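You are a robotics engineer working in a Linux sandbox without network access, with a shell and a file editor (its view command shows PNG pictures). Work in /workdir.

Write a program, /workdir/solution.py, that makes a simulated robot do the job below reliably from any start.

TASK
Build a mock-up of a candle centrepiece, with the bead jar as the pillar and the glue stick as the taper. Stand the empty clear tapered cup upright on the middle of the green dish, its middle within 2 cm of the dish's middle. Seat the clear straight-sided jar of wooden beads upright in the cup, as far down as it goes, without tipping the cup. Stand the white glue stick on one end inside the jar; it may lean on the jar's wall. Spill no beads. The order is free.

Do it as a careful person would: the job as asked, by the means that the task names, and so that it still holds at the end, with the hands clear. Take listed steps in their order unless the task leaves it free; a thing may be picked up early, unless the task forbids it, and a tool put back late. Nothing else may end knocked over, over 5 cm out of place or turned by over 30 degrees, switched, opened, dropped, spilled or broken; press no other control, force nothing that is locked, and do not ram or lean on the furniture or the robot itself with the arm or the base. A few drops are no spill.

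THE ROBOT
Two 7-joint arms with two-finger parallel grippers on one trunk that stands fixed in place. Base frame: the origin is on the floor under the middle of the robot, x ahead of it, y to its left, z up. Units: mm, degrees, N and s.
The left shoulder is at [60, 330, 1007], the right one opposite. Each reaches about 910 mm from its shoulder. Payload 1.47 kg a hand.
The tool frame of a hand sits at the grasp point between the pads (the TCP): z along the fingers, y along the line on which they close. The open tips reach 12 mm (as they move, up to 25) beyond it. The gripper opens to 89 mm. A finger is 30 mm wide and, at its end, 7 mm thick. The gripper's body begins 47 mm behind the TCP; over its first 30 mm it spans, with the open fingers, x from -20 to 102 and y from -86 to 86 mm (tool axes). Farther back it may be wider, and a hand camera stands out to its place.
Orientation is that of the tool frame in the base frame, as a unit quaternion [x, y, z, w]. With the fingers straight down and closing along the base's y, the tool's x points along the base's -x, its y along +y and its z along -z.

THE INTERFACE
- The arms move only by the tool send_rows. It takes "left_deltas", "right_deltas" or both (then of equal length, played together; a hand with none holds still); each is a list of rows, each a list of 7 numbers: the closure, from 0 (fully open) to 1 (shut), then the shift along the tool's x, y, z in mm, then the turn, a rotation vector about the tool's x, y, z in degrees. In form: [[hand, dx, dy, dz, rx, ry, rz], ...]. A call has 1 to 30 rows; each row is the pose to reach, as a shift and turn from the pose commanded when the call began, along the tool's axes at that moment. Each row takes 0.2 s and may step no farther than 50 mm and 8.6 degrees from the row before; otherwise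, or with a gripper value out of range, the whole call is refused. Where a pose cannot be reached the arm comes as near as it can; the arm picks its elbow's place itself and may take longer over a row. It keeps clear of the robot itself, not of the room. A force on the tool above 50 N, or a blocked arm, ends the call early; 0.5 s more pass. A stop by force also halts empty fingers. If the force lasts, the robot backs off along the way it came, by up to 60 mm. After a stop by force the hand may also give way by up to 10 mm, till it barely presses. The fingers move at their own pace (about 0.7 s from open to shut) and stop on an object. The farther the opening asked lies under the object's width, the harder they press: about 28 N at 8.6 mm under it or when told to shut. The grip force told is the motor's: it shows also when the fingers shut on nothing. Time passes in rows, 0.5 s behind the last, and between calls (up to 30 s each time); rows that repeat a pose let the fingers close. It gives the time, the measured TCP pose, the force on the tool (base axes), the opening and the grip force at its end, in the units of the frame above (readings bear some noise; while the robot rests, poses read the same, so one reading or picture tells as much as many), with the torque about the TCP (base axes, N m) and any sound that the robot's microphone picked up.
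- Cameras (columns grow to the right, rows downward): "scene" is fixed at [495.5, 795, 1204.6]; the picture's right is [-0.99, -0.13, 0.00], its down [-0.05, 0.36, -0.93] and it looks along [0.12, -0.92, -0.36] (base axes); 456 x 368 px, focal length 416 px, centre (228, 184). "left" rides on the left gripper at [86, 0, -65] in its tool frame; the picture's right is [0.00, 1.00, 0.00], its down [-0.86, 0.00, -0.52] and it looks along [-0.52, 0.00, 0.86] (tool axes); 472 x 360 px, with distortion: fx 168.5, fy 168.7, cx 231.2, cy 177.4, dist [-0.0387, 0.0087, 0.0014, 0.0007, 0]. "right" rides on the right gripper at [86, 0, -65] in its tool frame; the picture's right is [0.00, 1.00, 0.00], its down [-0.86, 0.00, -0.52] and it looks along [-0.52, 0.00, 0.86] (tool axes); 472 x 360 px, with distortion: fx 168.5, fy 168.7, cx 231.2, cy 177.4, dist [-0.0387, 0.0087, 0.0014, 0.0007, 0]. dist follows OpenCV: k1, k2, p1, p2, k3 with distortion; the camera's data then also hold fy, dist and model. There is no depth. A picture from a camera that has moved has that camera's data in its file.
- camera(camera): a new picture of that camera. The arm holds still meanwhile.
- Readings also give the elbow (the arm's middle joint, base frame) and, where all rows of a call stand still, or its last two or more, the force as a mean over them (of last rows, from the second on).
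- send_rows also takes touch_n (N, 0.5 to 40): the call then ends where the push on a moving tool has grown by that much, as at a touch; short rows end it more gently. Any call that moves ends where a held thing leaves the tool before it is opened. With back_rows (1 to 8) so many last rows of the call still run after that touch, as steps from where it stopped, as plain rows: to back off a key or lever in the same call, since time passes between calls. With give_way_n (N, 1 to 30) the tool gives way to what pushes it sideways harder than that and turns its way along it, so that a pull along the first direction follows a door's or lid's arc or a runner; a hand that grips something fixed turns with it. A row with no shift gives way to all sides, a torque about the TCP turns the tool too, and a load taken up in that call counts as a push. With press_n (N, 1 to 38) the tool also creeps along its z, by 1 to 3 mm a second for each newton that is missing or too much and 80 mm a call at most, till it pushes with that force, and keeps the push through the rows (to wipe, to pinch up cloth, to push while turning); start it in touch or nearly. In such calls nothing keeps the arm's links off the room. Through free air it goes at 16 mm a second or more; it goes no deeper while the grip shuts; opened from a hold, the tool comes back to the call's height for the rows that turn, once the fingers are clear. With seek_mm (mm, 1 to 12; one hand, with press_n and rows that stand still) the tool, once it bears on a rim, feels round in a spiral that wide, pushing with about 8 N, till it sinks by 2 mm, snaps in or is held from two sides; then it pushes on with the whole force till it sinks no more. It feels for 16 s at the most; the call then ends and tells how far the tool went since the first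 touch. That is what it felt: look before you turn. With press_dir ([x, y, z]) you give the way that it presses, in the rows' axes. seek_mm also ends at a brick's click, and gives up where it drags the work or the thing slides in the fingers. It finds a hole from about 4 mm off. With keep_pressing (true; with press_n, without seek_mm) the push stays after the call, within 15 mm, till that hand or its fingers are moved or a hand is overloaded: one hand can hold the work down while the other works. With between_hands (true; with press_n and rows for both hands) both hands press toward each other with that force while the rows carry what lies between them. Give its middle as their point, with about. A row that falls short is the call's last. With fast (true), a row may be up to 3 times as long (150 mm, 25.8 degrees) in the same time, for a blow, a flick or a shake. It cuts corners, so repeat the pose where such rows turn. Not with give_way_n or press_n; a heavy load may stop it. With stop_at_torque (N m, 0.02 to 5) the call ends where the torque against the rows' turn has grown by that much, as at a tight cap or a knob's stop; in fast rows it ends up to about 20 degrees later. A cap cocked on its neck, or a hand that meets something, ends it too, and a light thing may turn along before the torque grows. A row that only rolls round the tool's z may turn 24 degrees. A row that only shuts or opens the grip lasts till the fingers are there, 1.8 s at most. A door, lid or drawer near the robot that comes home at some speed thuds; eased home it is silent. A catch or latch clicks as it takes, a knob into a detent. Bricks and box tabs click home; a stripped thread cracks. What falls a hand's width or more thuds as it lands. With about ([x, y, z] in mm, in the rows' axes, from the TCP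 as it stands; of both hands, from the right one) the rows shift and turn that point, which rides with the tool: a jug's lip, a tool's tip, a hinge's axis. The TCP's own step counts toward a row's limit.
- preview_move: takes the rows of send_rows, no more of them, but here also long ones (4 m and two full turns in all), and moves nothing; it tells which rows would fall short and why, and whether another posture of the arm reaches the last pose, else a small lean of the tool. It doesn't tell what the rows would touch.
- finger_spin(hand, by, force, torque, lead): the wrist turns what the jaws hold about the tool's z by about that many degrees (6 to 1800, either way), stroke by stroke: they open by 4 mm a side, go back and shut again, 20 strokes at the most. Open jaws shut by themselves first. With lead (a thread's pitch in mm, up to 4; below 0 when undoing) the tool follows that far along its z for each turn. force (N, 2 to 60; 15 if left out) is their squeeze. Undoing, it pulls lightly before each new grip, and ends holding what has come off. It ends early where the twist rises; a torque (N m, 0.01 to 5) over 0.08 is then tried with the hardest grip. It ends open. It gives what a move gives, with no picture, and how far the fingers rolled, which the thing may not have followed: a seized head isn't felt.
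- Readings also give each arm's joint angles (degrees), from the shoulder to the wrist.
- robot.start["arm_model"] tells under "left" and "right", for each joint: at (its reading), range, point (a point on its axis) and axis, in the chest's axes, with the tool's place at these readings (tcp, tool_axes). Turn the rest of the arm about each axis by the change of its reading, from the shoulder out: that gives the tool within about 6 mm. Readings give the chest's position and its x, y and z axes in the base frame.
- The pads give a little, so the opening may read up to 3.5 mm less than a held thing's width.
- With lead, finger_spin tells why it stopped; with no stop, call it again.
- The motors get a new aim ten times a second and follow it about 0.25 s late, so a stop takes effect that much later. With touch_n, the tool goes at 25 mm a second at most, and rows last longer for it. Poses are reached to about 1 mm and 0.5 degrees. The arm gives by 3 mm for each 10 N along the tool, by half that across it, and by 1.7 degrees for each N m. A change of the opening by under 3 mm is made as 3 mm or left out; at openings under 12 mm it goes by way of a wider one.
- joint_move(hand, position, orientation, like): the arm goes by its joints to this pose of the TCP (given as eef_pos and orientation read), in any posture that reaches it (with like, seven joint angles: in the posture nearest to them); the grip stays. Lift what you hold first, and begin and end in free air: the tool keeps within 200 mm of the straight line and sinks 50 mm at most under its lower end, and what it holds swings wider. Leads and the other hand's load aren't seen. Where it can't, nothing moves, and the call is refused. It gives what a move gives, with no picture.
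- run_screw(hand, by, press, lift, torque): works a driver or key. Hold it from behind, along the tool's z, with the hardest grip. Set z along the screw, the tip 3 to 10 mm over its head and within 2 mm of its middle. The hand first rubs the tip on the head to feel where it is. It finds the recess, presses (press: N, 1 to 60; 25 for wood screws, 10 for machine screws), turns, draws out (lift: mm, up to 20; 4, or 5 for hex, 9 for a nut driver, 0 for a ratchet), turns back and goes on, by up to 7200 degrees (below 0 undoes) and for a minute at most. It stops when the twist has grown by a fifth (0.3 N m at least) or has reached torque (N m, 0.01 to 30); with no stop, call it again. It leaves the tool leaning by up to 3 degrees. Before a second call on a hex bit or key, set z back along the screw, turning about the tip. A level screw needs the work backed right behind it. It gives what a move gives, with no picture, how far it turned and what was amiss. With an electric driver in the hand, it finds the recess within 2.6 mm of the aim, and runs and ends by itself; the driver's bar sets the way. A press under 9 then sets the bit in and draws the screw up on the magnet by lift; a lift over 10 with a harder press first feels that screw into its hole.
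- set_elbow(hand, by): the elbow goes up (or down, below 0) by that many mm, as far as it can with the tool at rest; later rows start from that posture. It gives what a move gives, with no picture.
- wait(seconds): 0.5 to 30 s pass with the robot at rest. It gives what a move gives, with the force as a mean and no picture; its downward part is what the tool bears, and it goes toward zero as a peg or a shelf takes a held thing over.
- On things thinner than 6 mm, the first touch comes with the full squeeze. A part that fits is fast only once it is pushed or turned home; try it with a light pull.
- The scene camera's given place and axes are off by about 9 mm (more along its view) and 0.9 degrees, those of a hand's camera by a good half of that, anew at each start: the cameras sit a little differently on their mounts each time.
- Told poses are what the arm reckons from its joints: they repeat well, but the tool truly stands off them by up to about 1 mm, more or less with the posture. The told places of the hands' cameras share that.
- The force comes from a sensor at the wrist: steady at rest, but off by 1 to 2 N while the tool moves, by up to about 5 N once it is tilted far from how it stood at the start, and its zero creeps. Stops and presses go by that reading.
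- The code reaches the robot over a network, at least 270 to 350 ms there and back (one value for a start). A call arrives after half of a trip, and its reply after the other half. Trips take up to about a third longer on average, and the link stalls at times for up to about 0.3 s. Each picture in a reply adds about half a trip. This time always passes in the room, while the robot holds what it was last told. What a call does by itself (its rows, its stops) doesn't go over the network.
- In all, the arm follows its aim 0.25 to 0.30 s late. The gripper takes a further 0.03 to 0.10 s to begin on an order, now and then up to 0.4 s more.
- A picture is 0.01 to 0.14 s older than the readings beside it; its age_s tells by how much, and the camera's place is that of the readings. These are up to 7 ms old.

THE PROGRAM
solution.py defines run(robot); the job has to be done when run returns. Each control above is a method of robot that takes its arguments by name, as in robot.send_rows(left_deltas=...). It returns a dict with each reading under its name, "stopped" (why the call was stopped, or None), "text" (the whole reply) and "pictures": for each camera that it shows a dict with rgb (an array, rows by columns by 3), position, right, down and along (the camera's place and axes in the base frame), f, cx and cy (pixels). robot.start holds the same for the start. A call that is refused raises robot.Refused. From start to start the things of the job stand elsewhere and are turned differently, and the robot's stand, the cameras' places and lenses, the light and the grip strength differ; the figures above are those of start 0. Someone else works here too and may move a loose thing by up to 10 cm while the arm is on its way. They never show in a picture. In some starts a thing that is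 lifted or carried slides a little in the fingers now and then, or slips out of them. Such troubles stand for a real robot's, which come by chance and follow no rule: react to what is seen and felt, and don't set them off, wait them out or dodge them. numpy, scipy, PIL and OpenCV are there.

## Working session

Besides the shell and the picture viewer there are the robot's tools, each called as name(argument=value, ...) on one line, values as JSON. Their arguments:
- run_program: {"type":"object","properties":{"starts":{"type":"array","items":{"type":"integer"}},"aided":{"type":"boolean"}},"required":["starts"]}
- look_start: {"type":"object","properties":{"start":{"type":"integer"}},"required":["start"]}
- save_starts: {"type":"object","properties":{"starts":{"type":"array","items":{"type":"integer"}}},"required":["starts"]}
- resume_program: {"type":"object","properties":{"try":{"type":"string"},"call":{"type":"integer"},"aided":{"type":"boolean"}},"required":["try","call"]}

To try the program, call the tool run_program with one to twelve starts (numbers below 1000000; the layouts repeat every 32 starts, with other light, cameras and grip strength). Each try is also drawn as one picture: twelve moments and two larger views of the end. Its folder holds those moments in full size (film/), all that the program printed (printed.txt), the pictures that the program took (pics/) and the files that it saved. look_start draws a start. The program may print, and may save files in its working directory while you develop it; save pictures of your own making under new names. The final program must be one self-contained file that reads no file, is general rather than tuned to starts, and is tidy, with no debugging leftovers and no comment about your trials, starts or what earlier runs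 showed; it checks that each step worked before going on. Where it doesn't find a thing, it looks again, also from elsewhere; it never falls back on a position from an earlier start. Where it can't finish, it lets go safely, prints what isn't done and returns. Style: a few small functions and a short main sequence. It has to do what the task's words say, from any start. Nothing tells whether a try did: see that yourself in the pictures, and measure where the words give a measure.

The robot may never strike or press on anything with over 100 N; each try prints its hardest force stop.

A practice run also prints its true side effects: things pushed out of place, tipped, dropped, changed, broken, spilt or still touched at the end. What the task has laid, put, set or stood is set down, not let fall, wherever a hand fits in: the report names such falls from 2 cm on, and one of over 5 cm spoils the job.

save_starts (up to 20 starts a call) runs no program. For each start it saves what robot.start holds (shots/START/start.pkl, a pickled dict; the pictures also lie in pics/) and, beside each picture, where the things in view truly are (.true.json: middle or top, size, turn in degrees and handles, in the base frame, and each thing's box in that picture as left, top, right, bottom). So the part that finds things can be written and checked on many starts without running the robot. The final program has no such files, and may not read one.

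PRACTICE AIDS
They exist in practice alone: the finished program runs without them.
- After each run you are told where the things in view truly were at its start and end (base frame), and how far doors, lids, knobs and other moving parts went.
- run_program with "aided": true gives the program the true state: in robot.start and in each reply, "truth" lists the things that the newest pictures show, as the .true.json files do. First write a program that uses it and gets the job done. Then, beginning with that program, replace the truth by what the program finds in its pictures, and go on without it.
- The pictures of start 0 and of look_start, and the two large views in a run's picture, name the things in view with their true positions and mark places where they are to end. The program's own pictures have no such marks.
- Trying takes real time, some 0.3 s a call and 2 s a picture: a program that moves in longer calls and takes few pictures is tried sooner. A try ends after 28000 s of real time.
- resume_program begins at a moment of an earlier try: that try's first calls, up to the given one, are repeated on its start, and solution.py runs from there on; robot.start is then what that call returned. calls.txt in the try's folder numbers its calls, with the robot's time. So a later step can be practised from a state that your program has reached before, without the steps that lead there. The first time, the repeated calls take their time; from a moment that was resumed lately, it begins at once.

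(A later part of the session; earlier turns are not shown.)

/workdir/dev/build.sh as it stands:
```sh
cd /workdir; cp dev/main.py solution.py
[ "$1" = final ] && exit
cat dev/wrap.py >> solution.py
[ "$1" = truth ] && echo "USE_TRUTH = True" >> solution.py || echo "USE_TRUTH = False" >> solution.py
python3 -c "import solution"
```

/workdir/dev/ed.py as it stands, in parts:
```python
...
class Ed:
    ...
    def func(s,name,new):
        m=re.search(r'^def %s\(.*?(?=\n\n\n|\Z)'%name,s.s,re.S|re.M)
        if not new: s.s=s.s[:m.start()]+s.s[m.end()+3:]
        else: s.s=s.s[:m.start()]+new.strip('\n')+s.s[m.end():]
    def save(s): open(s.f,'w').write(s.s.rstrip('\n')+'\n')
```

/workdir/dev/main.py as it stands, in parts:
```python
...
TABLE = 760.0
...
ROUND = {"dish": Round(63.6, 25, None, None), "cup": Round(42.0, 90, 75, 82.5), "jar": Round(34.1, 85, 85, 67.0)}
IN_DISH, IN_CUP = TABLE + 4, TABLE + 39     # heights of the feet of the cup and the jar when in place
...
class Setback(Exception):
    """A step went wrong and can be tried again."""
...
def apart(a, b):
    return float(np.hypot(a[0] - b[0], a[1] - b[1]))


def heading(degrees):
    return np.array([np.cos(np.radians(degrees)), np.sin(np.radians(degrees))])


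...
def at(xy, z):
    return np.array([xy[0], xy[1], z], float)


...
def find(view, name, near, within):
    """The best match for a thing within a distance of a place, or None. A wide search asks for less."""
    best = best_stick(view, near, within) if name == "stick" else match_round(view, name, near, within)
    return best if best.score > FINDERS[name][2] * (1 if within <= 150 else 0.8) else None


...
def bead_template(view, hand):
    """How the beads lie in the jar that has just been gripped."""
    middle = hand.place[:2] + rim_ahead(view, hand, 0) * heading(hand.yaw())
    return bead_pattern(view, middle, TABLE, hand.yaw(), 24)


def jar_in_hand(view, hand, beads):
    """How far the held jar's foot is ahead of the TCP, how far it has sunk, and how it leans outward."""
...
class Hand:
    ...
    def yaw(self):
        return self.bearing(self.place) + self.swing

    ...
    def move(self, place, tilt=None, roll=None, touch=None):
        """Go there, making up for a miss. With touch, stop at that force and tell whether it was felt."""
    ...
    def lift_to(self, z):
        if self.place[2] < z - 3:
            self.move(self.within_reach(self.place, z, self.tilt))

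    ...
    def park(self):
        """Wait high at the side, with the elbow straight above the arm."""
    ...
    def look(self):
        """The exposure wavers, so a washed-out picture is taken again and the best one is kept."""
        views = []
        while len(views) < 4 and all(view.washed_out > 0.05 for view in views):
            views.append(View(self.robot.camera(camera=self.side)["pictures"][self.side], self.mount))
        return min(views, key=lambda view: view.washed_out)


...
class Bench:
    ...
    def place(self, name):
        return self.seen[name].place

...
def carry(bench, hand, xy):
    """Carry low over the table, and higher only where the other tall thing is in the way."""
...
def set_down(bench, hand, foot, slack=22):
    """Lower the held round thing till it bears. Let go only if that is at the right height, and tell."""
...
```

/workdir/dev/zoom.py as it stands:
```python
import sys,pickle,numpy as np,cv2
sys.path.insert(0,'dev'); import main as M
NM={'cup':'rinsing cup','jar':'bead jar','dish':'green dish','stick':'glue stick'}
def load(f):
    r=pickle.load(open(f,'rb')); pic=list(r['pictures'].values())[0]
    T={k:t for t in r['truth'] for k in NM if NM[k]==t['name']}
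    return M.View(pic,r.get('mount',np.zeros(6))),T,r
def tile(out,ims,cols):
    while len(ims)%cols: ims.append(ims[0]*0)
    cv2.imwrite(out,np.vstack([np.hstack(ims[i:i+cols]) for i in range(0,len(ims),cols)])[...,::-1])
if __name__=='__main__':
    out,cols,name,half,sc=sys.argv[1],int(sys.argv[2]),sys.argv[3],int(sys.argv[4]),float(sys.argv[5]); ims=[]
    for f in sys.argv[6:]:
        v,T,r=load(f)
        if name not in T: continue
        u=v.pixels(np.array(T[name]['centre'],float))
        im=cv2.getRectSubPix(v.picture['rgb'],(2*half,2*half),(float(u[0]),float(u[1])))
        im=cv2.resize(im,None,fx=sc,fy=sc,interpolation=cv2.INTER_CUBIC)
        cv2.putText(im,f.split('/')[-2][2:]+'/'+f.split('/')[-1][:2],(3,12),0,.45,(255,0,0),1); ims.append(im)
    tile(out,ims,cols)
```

```bash
cd /workdir && python3 - <<'E'
import sys,re; sys.path.insert(0,'dev'); from ed import Ed
e=Ed()
e.func('jar_into_cup','''
def jar_into_cup(bench, hand):
    """Halt short of the dish to see that it has stayed, then lower the jar into the cup,
    allowing for how the jar hangs in the fingers."""
    beads = bead_template(hand.look(), hand)
    cup, dish = bench.place("cup"), bench.place("dish")
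    over = IN_DISH + ROUND["cup"].height + 25 + ROUND["jar"].grasp_height
    carry(bench, hand, cup + (hand.place[:2] - cup) * min(150 / apart(hand.place, cup), 1))
    hand.lift_to(over)
    sighting = find(hand.look(), "dish", dish, 110)
    if sighting and apart(sighting.place, dish) > 15:
        raise Setback("the dish has moved")
    for shift in ((0, 0), (0, 0), (-3, 0), (3, 0), (0, 3), (0, -3)):
        hand.move(at(cup, over))
        ahead, sunk, lean = jar_in_hand(hand.look(), hand, beads)
        if abs(lean) > 3:
            hand.move(hand.place, hand.tilt - lean)
            ahead, sunk, lean = jar_in_hand(hand.look(), hand, beads)
        hand.move(at(cup + shift - ahead * heading(hand.yaw()), over + sunk - 12))
        if set_down(bench, hand, IN_CUP + sunk, 14):
            return
        hand.lift_to(over)
    raise Setback("the jar did not go down into the cup")
''')
e.rep('''    if spot is None:
        return finish(bench, hand)
    carry(bench, hand, spot)
    if not set_down(bench, hand, TABLE):
        raise Setback(f"the {name} did not come to rest on the table")
''','''    if spot is None:
        finish(bench, hand)
    else:
        carry(bench, hand, spot)
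        if not set_down(bench, hand, TABLE):
            raise Setback(f"the {name} did not come to rest on the table")
    hand.park()
''')
e.save()
E
bash dev/build.sh dev
grep -h -A3 "grip/pick_round.* o 8[0-9]" runs/014_start{14,18,25}/log.txt | grep -v pic | cut -c1-110 | head -9; F=runs/014_start30/19_l_build.inspect.pkl; python3 dev/zoom.py /tmp/a.png 4 cup 55 4 runs/014_start30/{18,19,20}_*.pkl runs/014_start30/26_*.pkl; grep -e "cup on dish" -e "pic.*inspect" runs/014_start30/log.txt | cut -c1-110
```

```text
  87.3 #42 l move/lift_to/carry [684.9  26.1 883. ] o 81.9 F [0.0, 0.2, 0.1] q [ 24  32  -1 111 -18  -8  17]  
  90.4 #43 l move/carry/cup_onto_dish [690.9 208.3 882.3] o 81.9 F [0.0, -0.1, 0.1] q [ 14  24  -6 123 -17 -13
--
  79.0 #33 l move/lift_to/carry [772.1  64.2 883.2] o 82.1 F [0.0, -0.4, -0.7] q [ 18  42   2  93 -11   0   9]
  83.0 #34 l move/carry/cup_onto_dish [675.2 315.3 883. ] o 82.1 F [0.4, 0.0, -0.3] q [  5  20  -6 130 -10 -16
--
  84.5 #34 l move/lift_to/carry [679.9 -13.7 883.5] o 82.8 F [0.0, -0.2, -0.3] q [ 26  34   0 107 -21  -6  19]
  88.6 #35 l move/carry/cup_onto_dish [705.8 259.9 883.3] o 82.8 F [0.0, -0.3, 0.0] q [  8  25  -6 122 -20 -13
 123.4 #62 pic 19_l_build.inspect
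 123.4     find cup on dish w25: ([675.3, 263.9], 0, 0.64) err [-5.7 -1.1] !!WRONG
 161.8 #84 pic 26_r_build.inspect
 161.8 #85 pic 27_r_build.inspect
 161.8     find cup on dish w25: ([680.4, 264.3], 0, 0.69) err [-0.6 -0.7]
```

View /tmp/a.png

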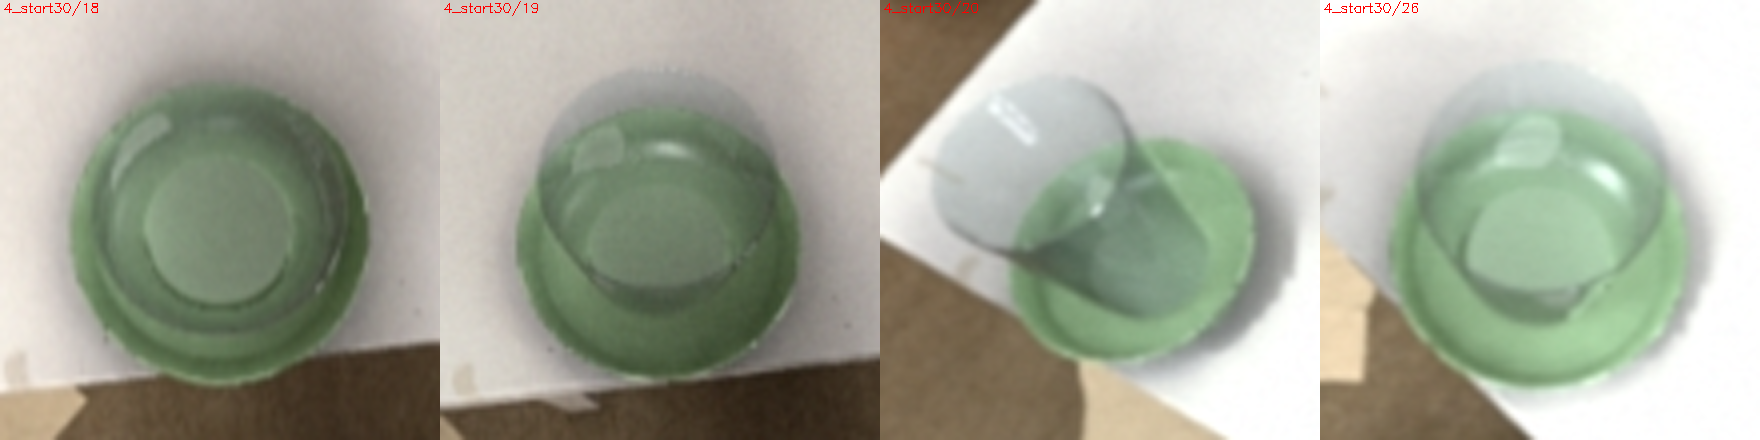

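```bash
cd /workdir && wc -l dev/main.py && cat dev/build.sh
```

```text
883 dev/main.py
cd /workdir; cp dev/main.py solution.py
[ "$1" = final ] && exit
cat dev/wrap.py >> solution.py
[ "$1" = truth ] && echo "USE_TRUTH = True" >> solution.py || echo "USE_TRUTH = False" >> solution.py
python3 -c "import solution"
```

```bash
cd /workdir && sed -n 1,420p dev/main.py
```

```text
"""Candle centrepiece: the cup on the green dish, the bead jar in the cup, the glue stick in the jar.

Things are found in top views made from the hand cameras' pictures. The program
looks at the dish, does the next missing step and looks again. What no hand can
take all the way is passed on by way of a free spot on the table.
Units: mm, degrees, N; base frame.
"""
from collections import namedtuple
from contextlib import suppress

import cv2
import numpy as np
from scipy.ndimage import map_coordinates, median_filter
from scipy.optimize import least_squares
from scipy.spatial.transform import Rotation

STEPS = ("cup", "jar", "stick")
UP = np.array([0.0, 0.0, 1.0])
TABLE = 760.0
SHOULDER = {"left": np.array([60.0, 330.0]), "right": np.array([60.0, -330.0])}
SHOULDER_HEIGHT = 1007
ARM, WRIST = 640, (76, 247)     # shoulder to wrist at most; the wrist from the TCP, across and along the tool
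OPEN = 88.8
SLANT = 45                  # lean of the hand from straight down, for looking and for round things
REACH, REACH_DOWN = 850, 710    # from the shoulder, with the hand slanted and straight down
CLEAR = TABLE + 200         # the empty hand passes over everything at this height

Round = namedtuple("Round", "radius height grasp_height width")
ROUND = {"dish": Round(63.6, 25, None, None), "cup": Round(42.0, 90, 75, 82.5), "jar": Round(34.1, 85, 85, 67.0)}
IN_DISH, IN_CUP = TABLE + 4, TABLE + 39     # heights of the feet of the cup and the jar when in place
STICK_LENGTH, STICK_WIDTH = 100, 11
STICK_TO_TCP = 46           # from the held stick's middle, along it
STICK_GRIP = np.array([-4.0, 0.0, 21.0])    # where the pads pinch it, in the tool's axes
FINGER_HALF = 15
# Heights of the TCP and how far it stays short of a thing, for a look at it.
# The white stick shows best in the hand's shadow.
ROUND_LOOKS = ((CLEAR, 45), (CLEAR, 10))
STICK_LOOKS = ((TABLE + 170, -25), (CLEAR, 45), (CLEAR, -10))

Sighting = namedtuple("Sighting", "place yaw score")
Grasp = namedtuple("Grasp", "place tilt roll")


class Setback(Exception):
    """A step went wrong and can be tried again."""


class Stuck(Exception):
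    """The job cannot be finished."""


def apart(a, b):
    return float(np.hypot(a[0] - b[0], a[1] - b[1]))


def heading(degrees):
    return np.array([np.cos(np.radians(degrees)), np.sin(np.radians(degrees))])


def wrap(degrees):
    return (degrees + 180) % 360 - 180


def at(xy, z):
    return np.array([xy[0], xy[1], z], float)


# ---------------------------------------------------------------- seeing

class View:
    """A hand camera's picture; mount is the camera's shift and turn from its told place."""

    def __init__(self, picture, mount):
        self.picture = picture
        self.rgb = picture["rgb"].astype(np.float32)
        self.washed_out = (self.rgb.min(2) > 245).mean()
        colours = np.log(cv2.blur(self.rgb[:240], (5, 5)).reshape(-1, 3) + 10)
        usable = colours[colours.max(1) < np.log(255)]
        self.table_colour = np.median(usable[usable.mean(1) >= np.median(usable.mean(1))], axis=0)
        self.remount(mount)

    def remount(self, mount):
        told = np.array([self.picture[k] for k in ("right", "down", "along")]).T
        self.place = self.picture["position"] + told @ mount[:3]
        self.axes = told @ Rotation.from_rotvec(mount[3:], degrees=True).as_matrix()
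        return self

    def pixels(self, points):
        lens = self.picture
        q = (points - self.place) @ self.axes
        x, y = (np.clip(q[..., i] / np.maximum(q[..., 2], 1), -2, 2) for i in (0, 1))
        k1, k2, p1, p2 = lens["dist"][:4]
        r = x * x + y * y
        gain = 1 + k1 * r + k2 * r * r
        u = lens["f"] * (x * gain + 2 * p1 * x * y + p2 * (r + 2 * x * x)) + lens["cx"]
        v = lens["fy"] * (y * gain + 2 * p2 * x * y + p1 * (r + 2 * y * y)) + lens["cy"]
        return np.stack([u, v], -1)

    def colours(self, points):
        """Log colours, against the table's, seen at a 2-D array of points; black outside the picture."""
        uv = self.pixels(points).astype(np.float32)
        return np.log(np.maximum(cv2.remap(self.rgb, uv, None, cv2.INTER_CUBIC), 0) + 10) - self.table_colour

    def top(self, grid, z):
        """The picture as seen from straight above, for what lies at height z."""
        return self.colours(np.dstack([grid, np.full(grid.shape[:2], z)]))


def square(centre, half, step, yaw=0):
    """A grid of places round a centre; its first axis runs along yaw."""
    line = np.arange(-int(half / step), int(half / step) + 1) * step
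    return centre + line[:, None, None] * heading(yaw) + line[None, :, None] * heading(yaw + 90)


def blur(image, sigma):
    return cv2.GaussianBlur(image, (0, 0), sigma)


def ring_mean(image, inner, outer):
    """At each pixel, the mean of the image between two radii."""
    r = np.hypot(*np.mgrid[-int(outer):int(outer) + 1, -int(outer):int(outer) + 1])
    kernel = ((r >= inner) & (r <= outer)).astype(np.float32)
    return cv2.filter2D(image.astype(np.float32), -1, kernel / kernel.sum())


def rim_score(shade, radius, step, enough, hidden=None):
    """At each pixel, the share of a circle along which an edge runs, best with the lighter side outward."""
    shown = np.ones(shade.shape) if hidden is None else 1.0 - cv2.dilate(hidden.astype(np.uint8), np.ones((5, 5)))
    dx, dy = np.gradient(blur(shade, 1.0), step)
    gain = shown / np.maximum(np.hypot(dx, dy), enough)
    dx, dy = dx * gain, dy * gain
    n = int(radius / step) + 3
    x, y = np.mgrid[-n:n + 1, -n:n + 1]
    band, angle = np.exp(-(np.hypot(x, y) - radius / step) ** 2), np.arctan2(y, x)
    terms = [(dx, np.cos(angle)), (dy, np.sin(angle)),
             (dx * dx - dy * dy, np.cos(2 * angle)), (2 * dx * dy, np.sin(2 * angle))]
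    found = sum(cv2.filter2D(image, -1, band * wave) for image, wave in terms) / 2
    return found / np.maximum(cv2.filter2D(shown, -1, band), 0.75 * band.sum())


def dish_score(view, grid, step, foot):
    top = view.top(grid, foot + ROUND["dish"].height)
    green = top[..., 1] - np.maximum(top[..., 0], top[..., 2])
    rim = rim_score(-green, ROUND["dish"].radius, step, 0.015)
    return rim * np.minimum(ring_mean(green > 0.07, 0, 60 / step) / 0.3, 1)


def cup_score(view, grid, step, foot):
    """The cup is a disc a little greener than the table round it; the outline of a dish is not its rim."""
    top = view.top(grid, foot + ROUND["cup"].height)
    tint = blur(top[..., 1] - top[..., 0], 1.0)
    coloured = tint > 0.11
    outline = cv2.morphologyEx(coloured.astype(np.uint8), cv2.MORPH_GRADIENT, np.ones((3, 3))) > 0
    rim = rim_score(top[..., :2].mean(2), ROUND["cup"].radius, step, 0.008, outline | (top.mean(2) < -1.1))
    if foot > TABLE:
        return rim
    bare = bare_table(top, step)
    inside, outside = (ring_mean(tint * bare, a / step, b / step) / (ring_mean(bare, a / step, b / step) + 0.01)
                       for a, b in ((0, 38), (46, 62)))
    return rim * (0.8 + 0.2 * np.clip((inside - outside) / 0.015, -1, 1)) * (1 - 0.8 * ring_mean(~bare, 0, 38 / step))


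def bead_score(view, grid, step, foot):
    """The beads are a brown, speckled disc with little brown round it."""
    top = view.top(grid, foot + 15)
    brown = np.clip((top[..., 0] - top[..., 2] - 0.15) / 0.15, 0, 1)
    grey = top.mean(2)
    speckle = np.minimum(np.abs(blur(grey, 1 / step) - blur(grey, 4 / step)) / 0.04, 1)
    speckled = np.minimum(ring_mean(speckle, 0, 20 / step) / 0.6, 1)
    return ring_mean(brown, 0, 27 / step) * speckled - ring_mean(brown, 55 / step, 65 / step) / 2


def jar_score(view, grid, step, foot):
    grey = view.top(grid, foot + ROUND["jar"].height).mean(2)
    rim = rim_score(grey, ROUND["jar"].radius, step, 0.008, grey < -1.1)
    return 0.6 * bead_score(view, grid, step, foot) + 0.4 * rim


def nest_score(view, grid, step, foot):
    """From straight above, the jar in the cup is a disc of beads and their mirror images, on green."""
    top = view.top(grid, foot + ROUND["jar"].height)
    brown = np.clip((top[..., 0] - top[..., 1]) / 0.05, 0, 1)
    return ring_mean(brown, 0, 32 / step) - ring_mean(brown, 33 / step, 40 / step)


FINDERS = {     # score, height of the foot, least score
    "dish": (dish_score, TABLE, 0.5), "cup": (cup_score, TABLE, 0.55), "jar": (jar_score, TABLE, 0.72),
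    "cup on dish": (cup_score, IN_DISH, 0.4), "jar in cup": (nest_score, IN_CUP, 0.45), "stick": (None, TABLE, 0.62)}


def match_round(view, name, near, within):
    rate, foot, _ = FINDERS[name]
    step = 1.0 if within <= 150 else 2.0
    grid = square(near, within + 70, step)
    score = rate(view, grid, step, foot)
    away = np.linalg.norm(grid - near, axis=2)
    i, j = np.unravel_index(np.where(away <= within, score - 0.1 * away / max(within, 12), -1).argmax(), score.shape)
    around = score[i - 1:i + 2, j - 1:j + 2]
    weight = np.maximum(around - around.mean(), 1e-9)[..., None]
    return Sighting((grid[i - 1:i + 2, j - 1:j + 2] * weight).sum((0, 1)) / weight.sum(), 0, score[i, j])


def bare_table(top, step):
    """Where a top view shows nothing but the white table."""
    top = blur(top, 2 / step)
    return (top.mean(2) > -0.6) & (np.ptp(top, axis=2) < 0.13)


def match_stick(view, near, within, yaw, step):
    """The stick is a light strip between two faint but sharp edges, with bare table on either side."""
    grid = square(near, within + 75, step, yaw)
    top = view.top(grid, TABLE + STICK_WIDTH / 2)
    grey = cv2.GaussianBlur(top.mean(2), (0, 0), 0.7, sigmaY=2 / step)
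    slope = np.gradient(grey, step, axis=1)
    slope -= median_filter(slope, (1, int(12 / step) * 2 + 1))
    grain = blur(np.minimum(np.abs(slope), 0.01), 20 / step)
    edge = np.clip(slope / (0.001 + 2 * grain), -1, 1)
    edge *= cv2.erode(bare_table(top, step).astype(np.uint8), np.ones((3, 5)))
    along = np.abs(np.arange(-int(64 / step), int(64 / step) + 1) * step)
    kernel = np.where(along <= STICK_LENGTH / 2, 1.0, -1.0)[:, None] * step / STICK_LENGTH
    line = cv2.filter2D(edge, -1, kernel)
    sides, beyond = [round(half / step) for half in (3.2, 5.2)], round(11 / step)
    rise, fall = (np.max([sign * np.roll(line, sign * side, 1) for side in sides], axis=0) for sign in (1, -1))
    uneven = sum(np.abs(np.roll(grey, beyond, axis) - np.roll(grey, -beyond, axis)) for axis in (0, 1))
    uneven = cv2.blur(np.minimum(uneven, 0.4), (3, int(70 / step)))
    score = blur((rise + fall) / 4 + np.minimum(rise, fall) / 2 - 3 * np.maximum(uneven - 0.09, 0), 0.7)
    score[np.linalg.norm(grid - near, axis=2) > within] = -1
    best = np.unravel_index(score.argmax(), score.shape)
    return Sighting(grid[best], yaw, score[best])


def best_stick(view, near, within):
    best = max((match_stick(view, near, within, yaw, 2.0) for yaw in range(0, 180, 5)), key=lambda s: s.score)
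    return max((match_stick(view, best.place, 12, best.yaw + d, 1.0) for d in range(-4, 5)), key=lambda s: s.score)


def find(view, name, near, within):
    """The best match for a thing within a distance of a place, or None. A wide search asks for less."""
    best = best_stick(view, near, within) if name == "stick" else match_round(view, name, near, within)
    return best if best.score > FINDERS[name][2] * (1 if within <= 150 else 0.8) else None


def bead_pattern(view, xy, foot, yaw, half):
    top = np.exp(view.top(square(xy, half, 1.0, yaw), foot + 18))
    return blur(np.maximum(top[..., 0] - top[..., 1:].max(2), 0).astype(np.float32), 1.0)


def rim_ahead(view, hand, sunk):
    """How far the middle of the held jar's rim is ahead of the TCP, from the rim's far side."""
    yaw, shifts = hand.yaw(), np.arange(-12, 12.1, 0.5)
    arc = hand.place[:2] + ROUND["jar"].radius * heading(yaw + np.arange(-45, 46, 3)).T
    grey = view.top(arc + shifts[:, None, None] * heading(yaw), hand.place[2] - sunk).mean(2)
    edge = np.tanh(np.gradient(blur(grey, 1.0), axis=0) / 0.03).mean(1)
    return shifts[edge.argmax()]


def bead_template(view, hand):
    """How the beads lie in the jar that has just been gripped."""
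    middle = hand.place[:2] + rim_ahead(view, hand, 0) * heading(hand.yaw())
    return bead_pattern(view, middle, TABLE, hand.yaw(), 24)


def jar_in_hand(view, hand, beads):
    """How far the held jar's foot is ahead of the TCP, how far it has sunk, and how it leans outward."""
    def match(sunk):
        foot = hand.place[2] - sunk - ROUND["jar"].grasp_height
        seen = bead_pattern(view, hand.place[:2], foot, hand.yaw(), len(beads) // 2 + 12)
        return cv2.matchTemplate(seen, beads, cv2.TM_CCOEFF_NORMED)[:, 9:-9].max(1)

    sunk = max(range(-2, 21, 2), key=lambda sunk: match(sunk).max())
    if match(sunk).max() < 0.4:
        return rim_ahead(view, hand, 0), 0, 0
    ahead = match(sunk).argmax() - 12
    return ahead, sunk, np.degrees(np.arctan2(ahead - rim_ahead(view, hand, sunk), ROUND["jar"].height - 18))


def stick_droop(view, hand, about=0):
    """How far the held stick has swung toward the tool's z, from where its free end hides the dish."""
    angles = about + np.arange(36.0)
    ends = Rotation.from_euler("y", angles[:, None], degrees=True).apply([9 - STICK_LENGTH, 0, -STICK_WIDTH / 2])
    points = (STICK_GRIP + ends)[:, None] + np.linspace((0, -2, 0), (0, 2, 0), 3)
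    colours = view.colours(hand.place + points @ hand.attitude.as_matrix().T).mean(1)
    white = np.clip(np.minimum((0.14 - np.ptp(colours, axis=1)) / 0.05, (colours.mean(1) + 0.7) / 0.2), -1, 1)
    return angles[np.cumsum(white[::-1])[::-1].argmax()]


def stick_in_jar(view, jar):
    """Whether a colourless patch as wide as the stick shows among the beads."""
    grid = square(jar, 40, 1.0)
    top = view.top(grid, IN_CUP + 20)
    plain = (np.ptp(top, axis=2) < 0.3) & (top.mean(2) > -1.3)
    return ring_mean(plain & (np.linalg.norm(grid - jar, axis=2) < 28), 0, 5).max() > 0.7


def finger_edges(hand):
    """Points on the outlines of the open fingers, and beside each a point within the finger."""
    outline = [((16.1, 2.9, 9.3), (16.1, 6.7, 9.3), 5), ((11.7, 0.4, 10.2), (-12.2, 0.4, 10.2), 10),
               ((-14.2, 0.4, 8.2), (-14.4, 0.4, -16), 10), ((16.1, 7.2, 8.3), (16.3, 7.2, -0.7), 8)]
    for side in (1, -1):
        for first, last, count in outline:
            points = np.vstack([np.linspace(first, last, count), (5, 2, 0)])
            yield hand.place + hand.attitude.apply((points + (0, OPEN / 2, 0)) * (1, side, 1))


def fit_mount(view, hand):
    """How the camera truly sits on the hand, from where it sees the open fingers."""
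    points, outward = [], []
    for edge in finger_edges(hand):
        uv = view.pixels(edge)
        normal = (uv[-2] - uv[0])[::-1] * (1, -1)
        normal *= np.sign(normal @ (uv[0] - uv[-1])) / np.linalg.norm(normal)
        points += list(edge[:-1])
        outward += [normal] * (len(edge) - 1)
    points, outward = np.array(points), np.array(outward)

    def rise(image, uv, across):
        outside, inside = (map_coordinates(image, (uv + s * across * outward).T[::-1], order=1).T for s in (1, -1))
        return outside - inside

    grey = view.rgb.mean(2)
    shifts = np.mgrid[-16:17, -16:17, -26:27:2].reshape(3, -1).T
    uv = view.pixels(points - (shifts @ view.axes.T)[:, None])
    match = np.minimum(rise(blur(np.log(grey + 10), 1), uv, 1.5), 0.6).mean(1)
    if match.max() < 0.4:
        return None
    mount = np.r_[shifts[match.argmax()], 0.0, 0.0, 0.0]
    offsets = np.arange(-2.5, 2.6, 0.1)
    for _ in range(3):
        uv = view.remount(mount).pixels(points)
        steep = rise(grey, uv + offsets[:, None, None] * outward, 0.7)
        weight = np.maximum(steep - 0.7 * steep.max(0), 1e-9)
        seen = uv + (offsets @ weight / weight.sum(0))[:, None] * outward
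        mount = least_squares(
            lambda m: np.r_[((view.remount(m).pixels(points) - seen) * outward).sum(1), 1.5 * m[3:]],
            mount, loss="soft_l1", f_scale=0.5).x
    return mount


# ---------------------------------------------------------------- moving

class Hand:
    """One arm. The tool leans outward by tilt in the upright plane through the shoulder,
    is swung aside from that plane, and is rolled about its own axis; at roll 0 the camera is on top."""

    def __init__(self, robot, side):
        self.robot, self.side = robot, side
        self.sign = 1 if side == "left" else -1
        self.mount = np.zeros(6)
        self.asked, self.holding, self.taken, self.lost = OPEN, None, None, None
        self.read(robot.start)
        self.place, self.attitude = self.measured
        model = robot.start["arm_model"][side]
        wrist = model["at"][6] * np.sign(np.dot(model["axis"][6], model["tool_axes"][2]))
        self.tilt, self.roll, self.swing = 0.0, wrist, 0.0
        self.take_measured()

    def read(self, reply):
        self.opening = reply[self.side + "_opening"]
        self.measured = np.array(reply[self.side + "_eef_pos"]), Rotation.from_quat(reply[self.side + "_orientation"])

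    def take_measured(self):
        self.place, self.attitude = self.measured
        x, y, z = self.attitude.apply(UP)
        self.tilt = np.degrees(np.arctan2(np.hypot(x, y), -z))
        self.swing = wrap(np.degrees(np.arctan2(y, x)) - self.bearing(self.place)) if self.tilt > 30 else 0
        off = self.aimed(self.place, self.tilt, self.roll, self.swing).inv() * self.attitude
        self.roll += off.as_rotvec(degrees=True)[2]

    def bearing(self, xy):
        offset = xy[:2] - SHOULDER[self.side]
        return np.degrees(np.arctan2(offset[1], offset[0]))

    def outward(self, xy):
        return heading(self.bearing(xy))

    def stretch(self, *places):
        return max(apart(place, SHOULDER[self.side]) for place in places)

    def within_reach(self, xy, z, tilt):
        """The place at height z over xy, drawn in as far as the arm's length asks."""
        sin, cos = np.sin(np.radians(tilt)), np.cos(np.radians(tilt))
        wrist_back, wrist_up = WRIST[0] * cos + WRIST[1] * sin, WRIST[1] * cos - WRIST[0] * sin
        reach = wrist_back + np.sqrt(ARM ** 2 - (z + wrist_up - SHOULDER_HEIGHT) ** 2)
        return at(xy[:2] - self.outward(xy) * max(self.stretch(xy) - reach, 0), z)

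    def swing_at(self, xy):
        """A loaded arm shakes when it is folded in one upright plane, so the jar is brought in from aside."""
        return -25 * self.sign * np.clip((740 - self.stretch(xy)) / 100, 0, 1) if self.holding == "jar" else 0

    def yaw(self):
        return self.bearing(self.place) + self.swing

    def aimed(self, place, tilt, roll, swing=0):
        return Rotation.from_euler("ZYZ", [self.bearing(place) + swing, 180 - tilt, 180 + roll], degrees=True)

    def send(self, rows, **options):
        closure = 1 - self.asked / OPEN
        reply = self.robot.send_rows(**{self.side + "_deltas": [[closure, *map(float, row)] for row in rows]}, **options)
        self.read(reply)
        if self.holding and ("left the tool" in (reply["stopped"] or "") or self.opening < self.asked + 2.5):
            self.lost, self.holding = self.holding, None
            self.take_measured()
            raise Setback(f"the {self.lost} slipped out of the fingers")
        return reply["stopped"]

    def glide(self, end, touch):
        """One straight run to end (place, tilt, roll, swing). Return why it fell short, if it did."""
        begin = np.r_[self.place, self.tilt, self.roll, self.swing]
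        length = np.linalg.norm(end[:3] - begin[:3])
        turn = np.abs(end[3:] - begin[3:]).sum() + abs(self.bearing(end) - self.bearing(begin))
        count = int(max(length / (18 if self.holding else 28), turn / 4.5)) + 1
        eased = (1 - np.cos(np.linspace(0, np.pi, count + 1)[1:])) / 2
        path = begin + eased[:, None] * (end - begin)
        for part in np.array_split(path, (count + 29) // 30):
            poses = [(p[:3], self.aimed(p[:3], *p[3:])) for p in part]
            back = self.attitude.inv()
            rows = [np.r_[back.apply(p - self.place), (back * a).as_rotvec(degrees=True)] for p, a in poses]
            if self.send(rows, **({"touch_n": touch} if touch else {})):
                self.take_measured()
                return "stopped"
```

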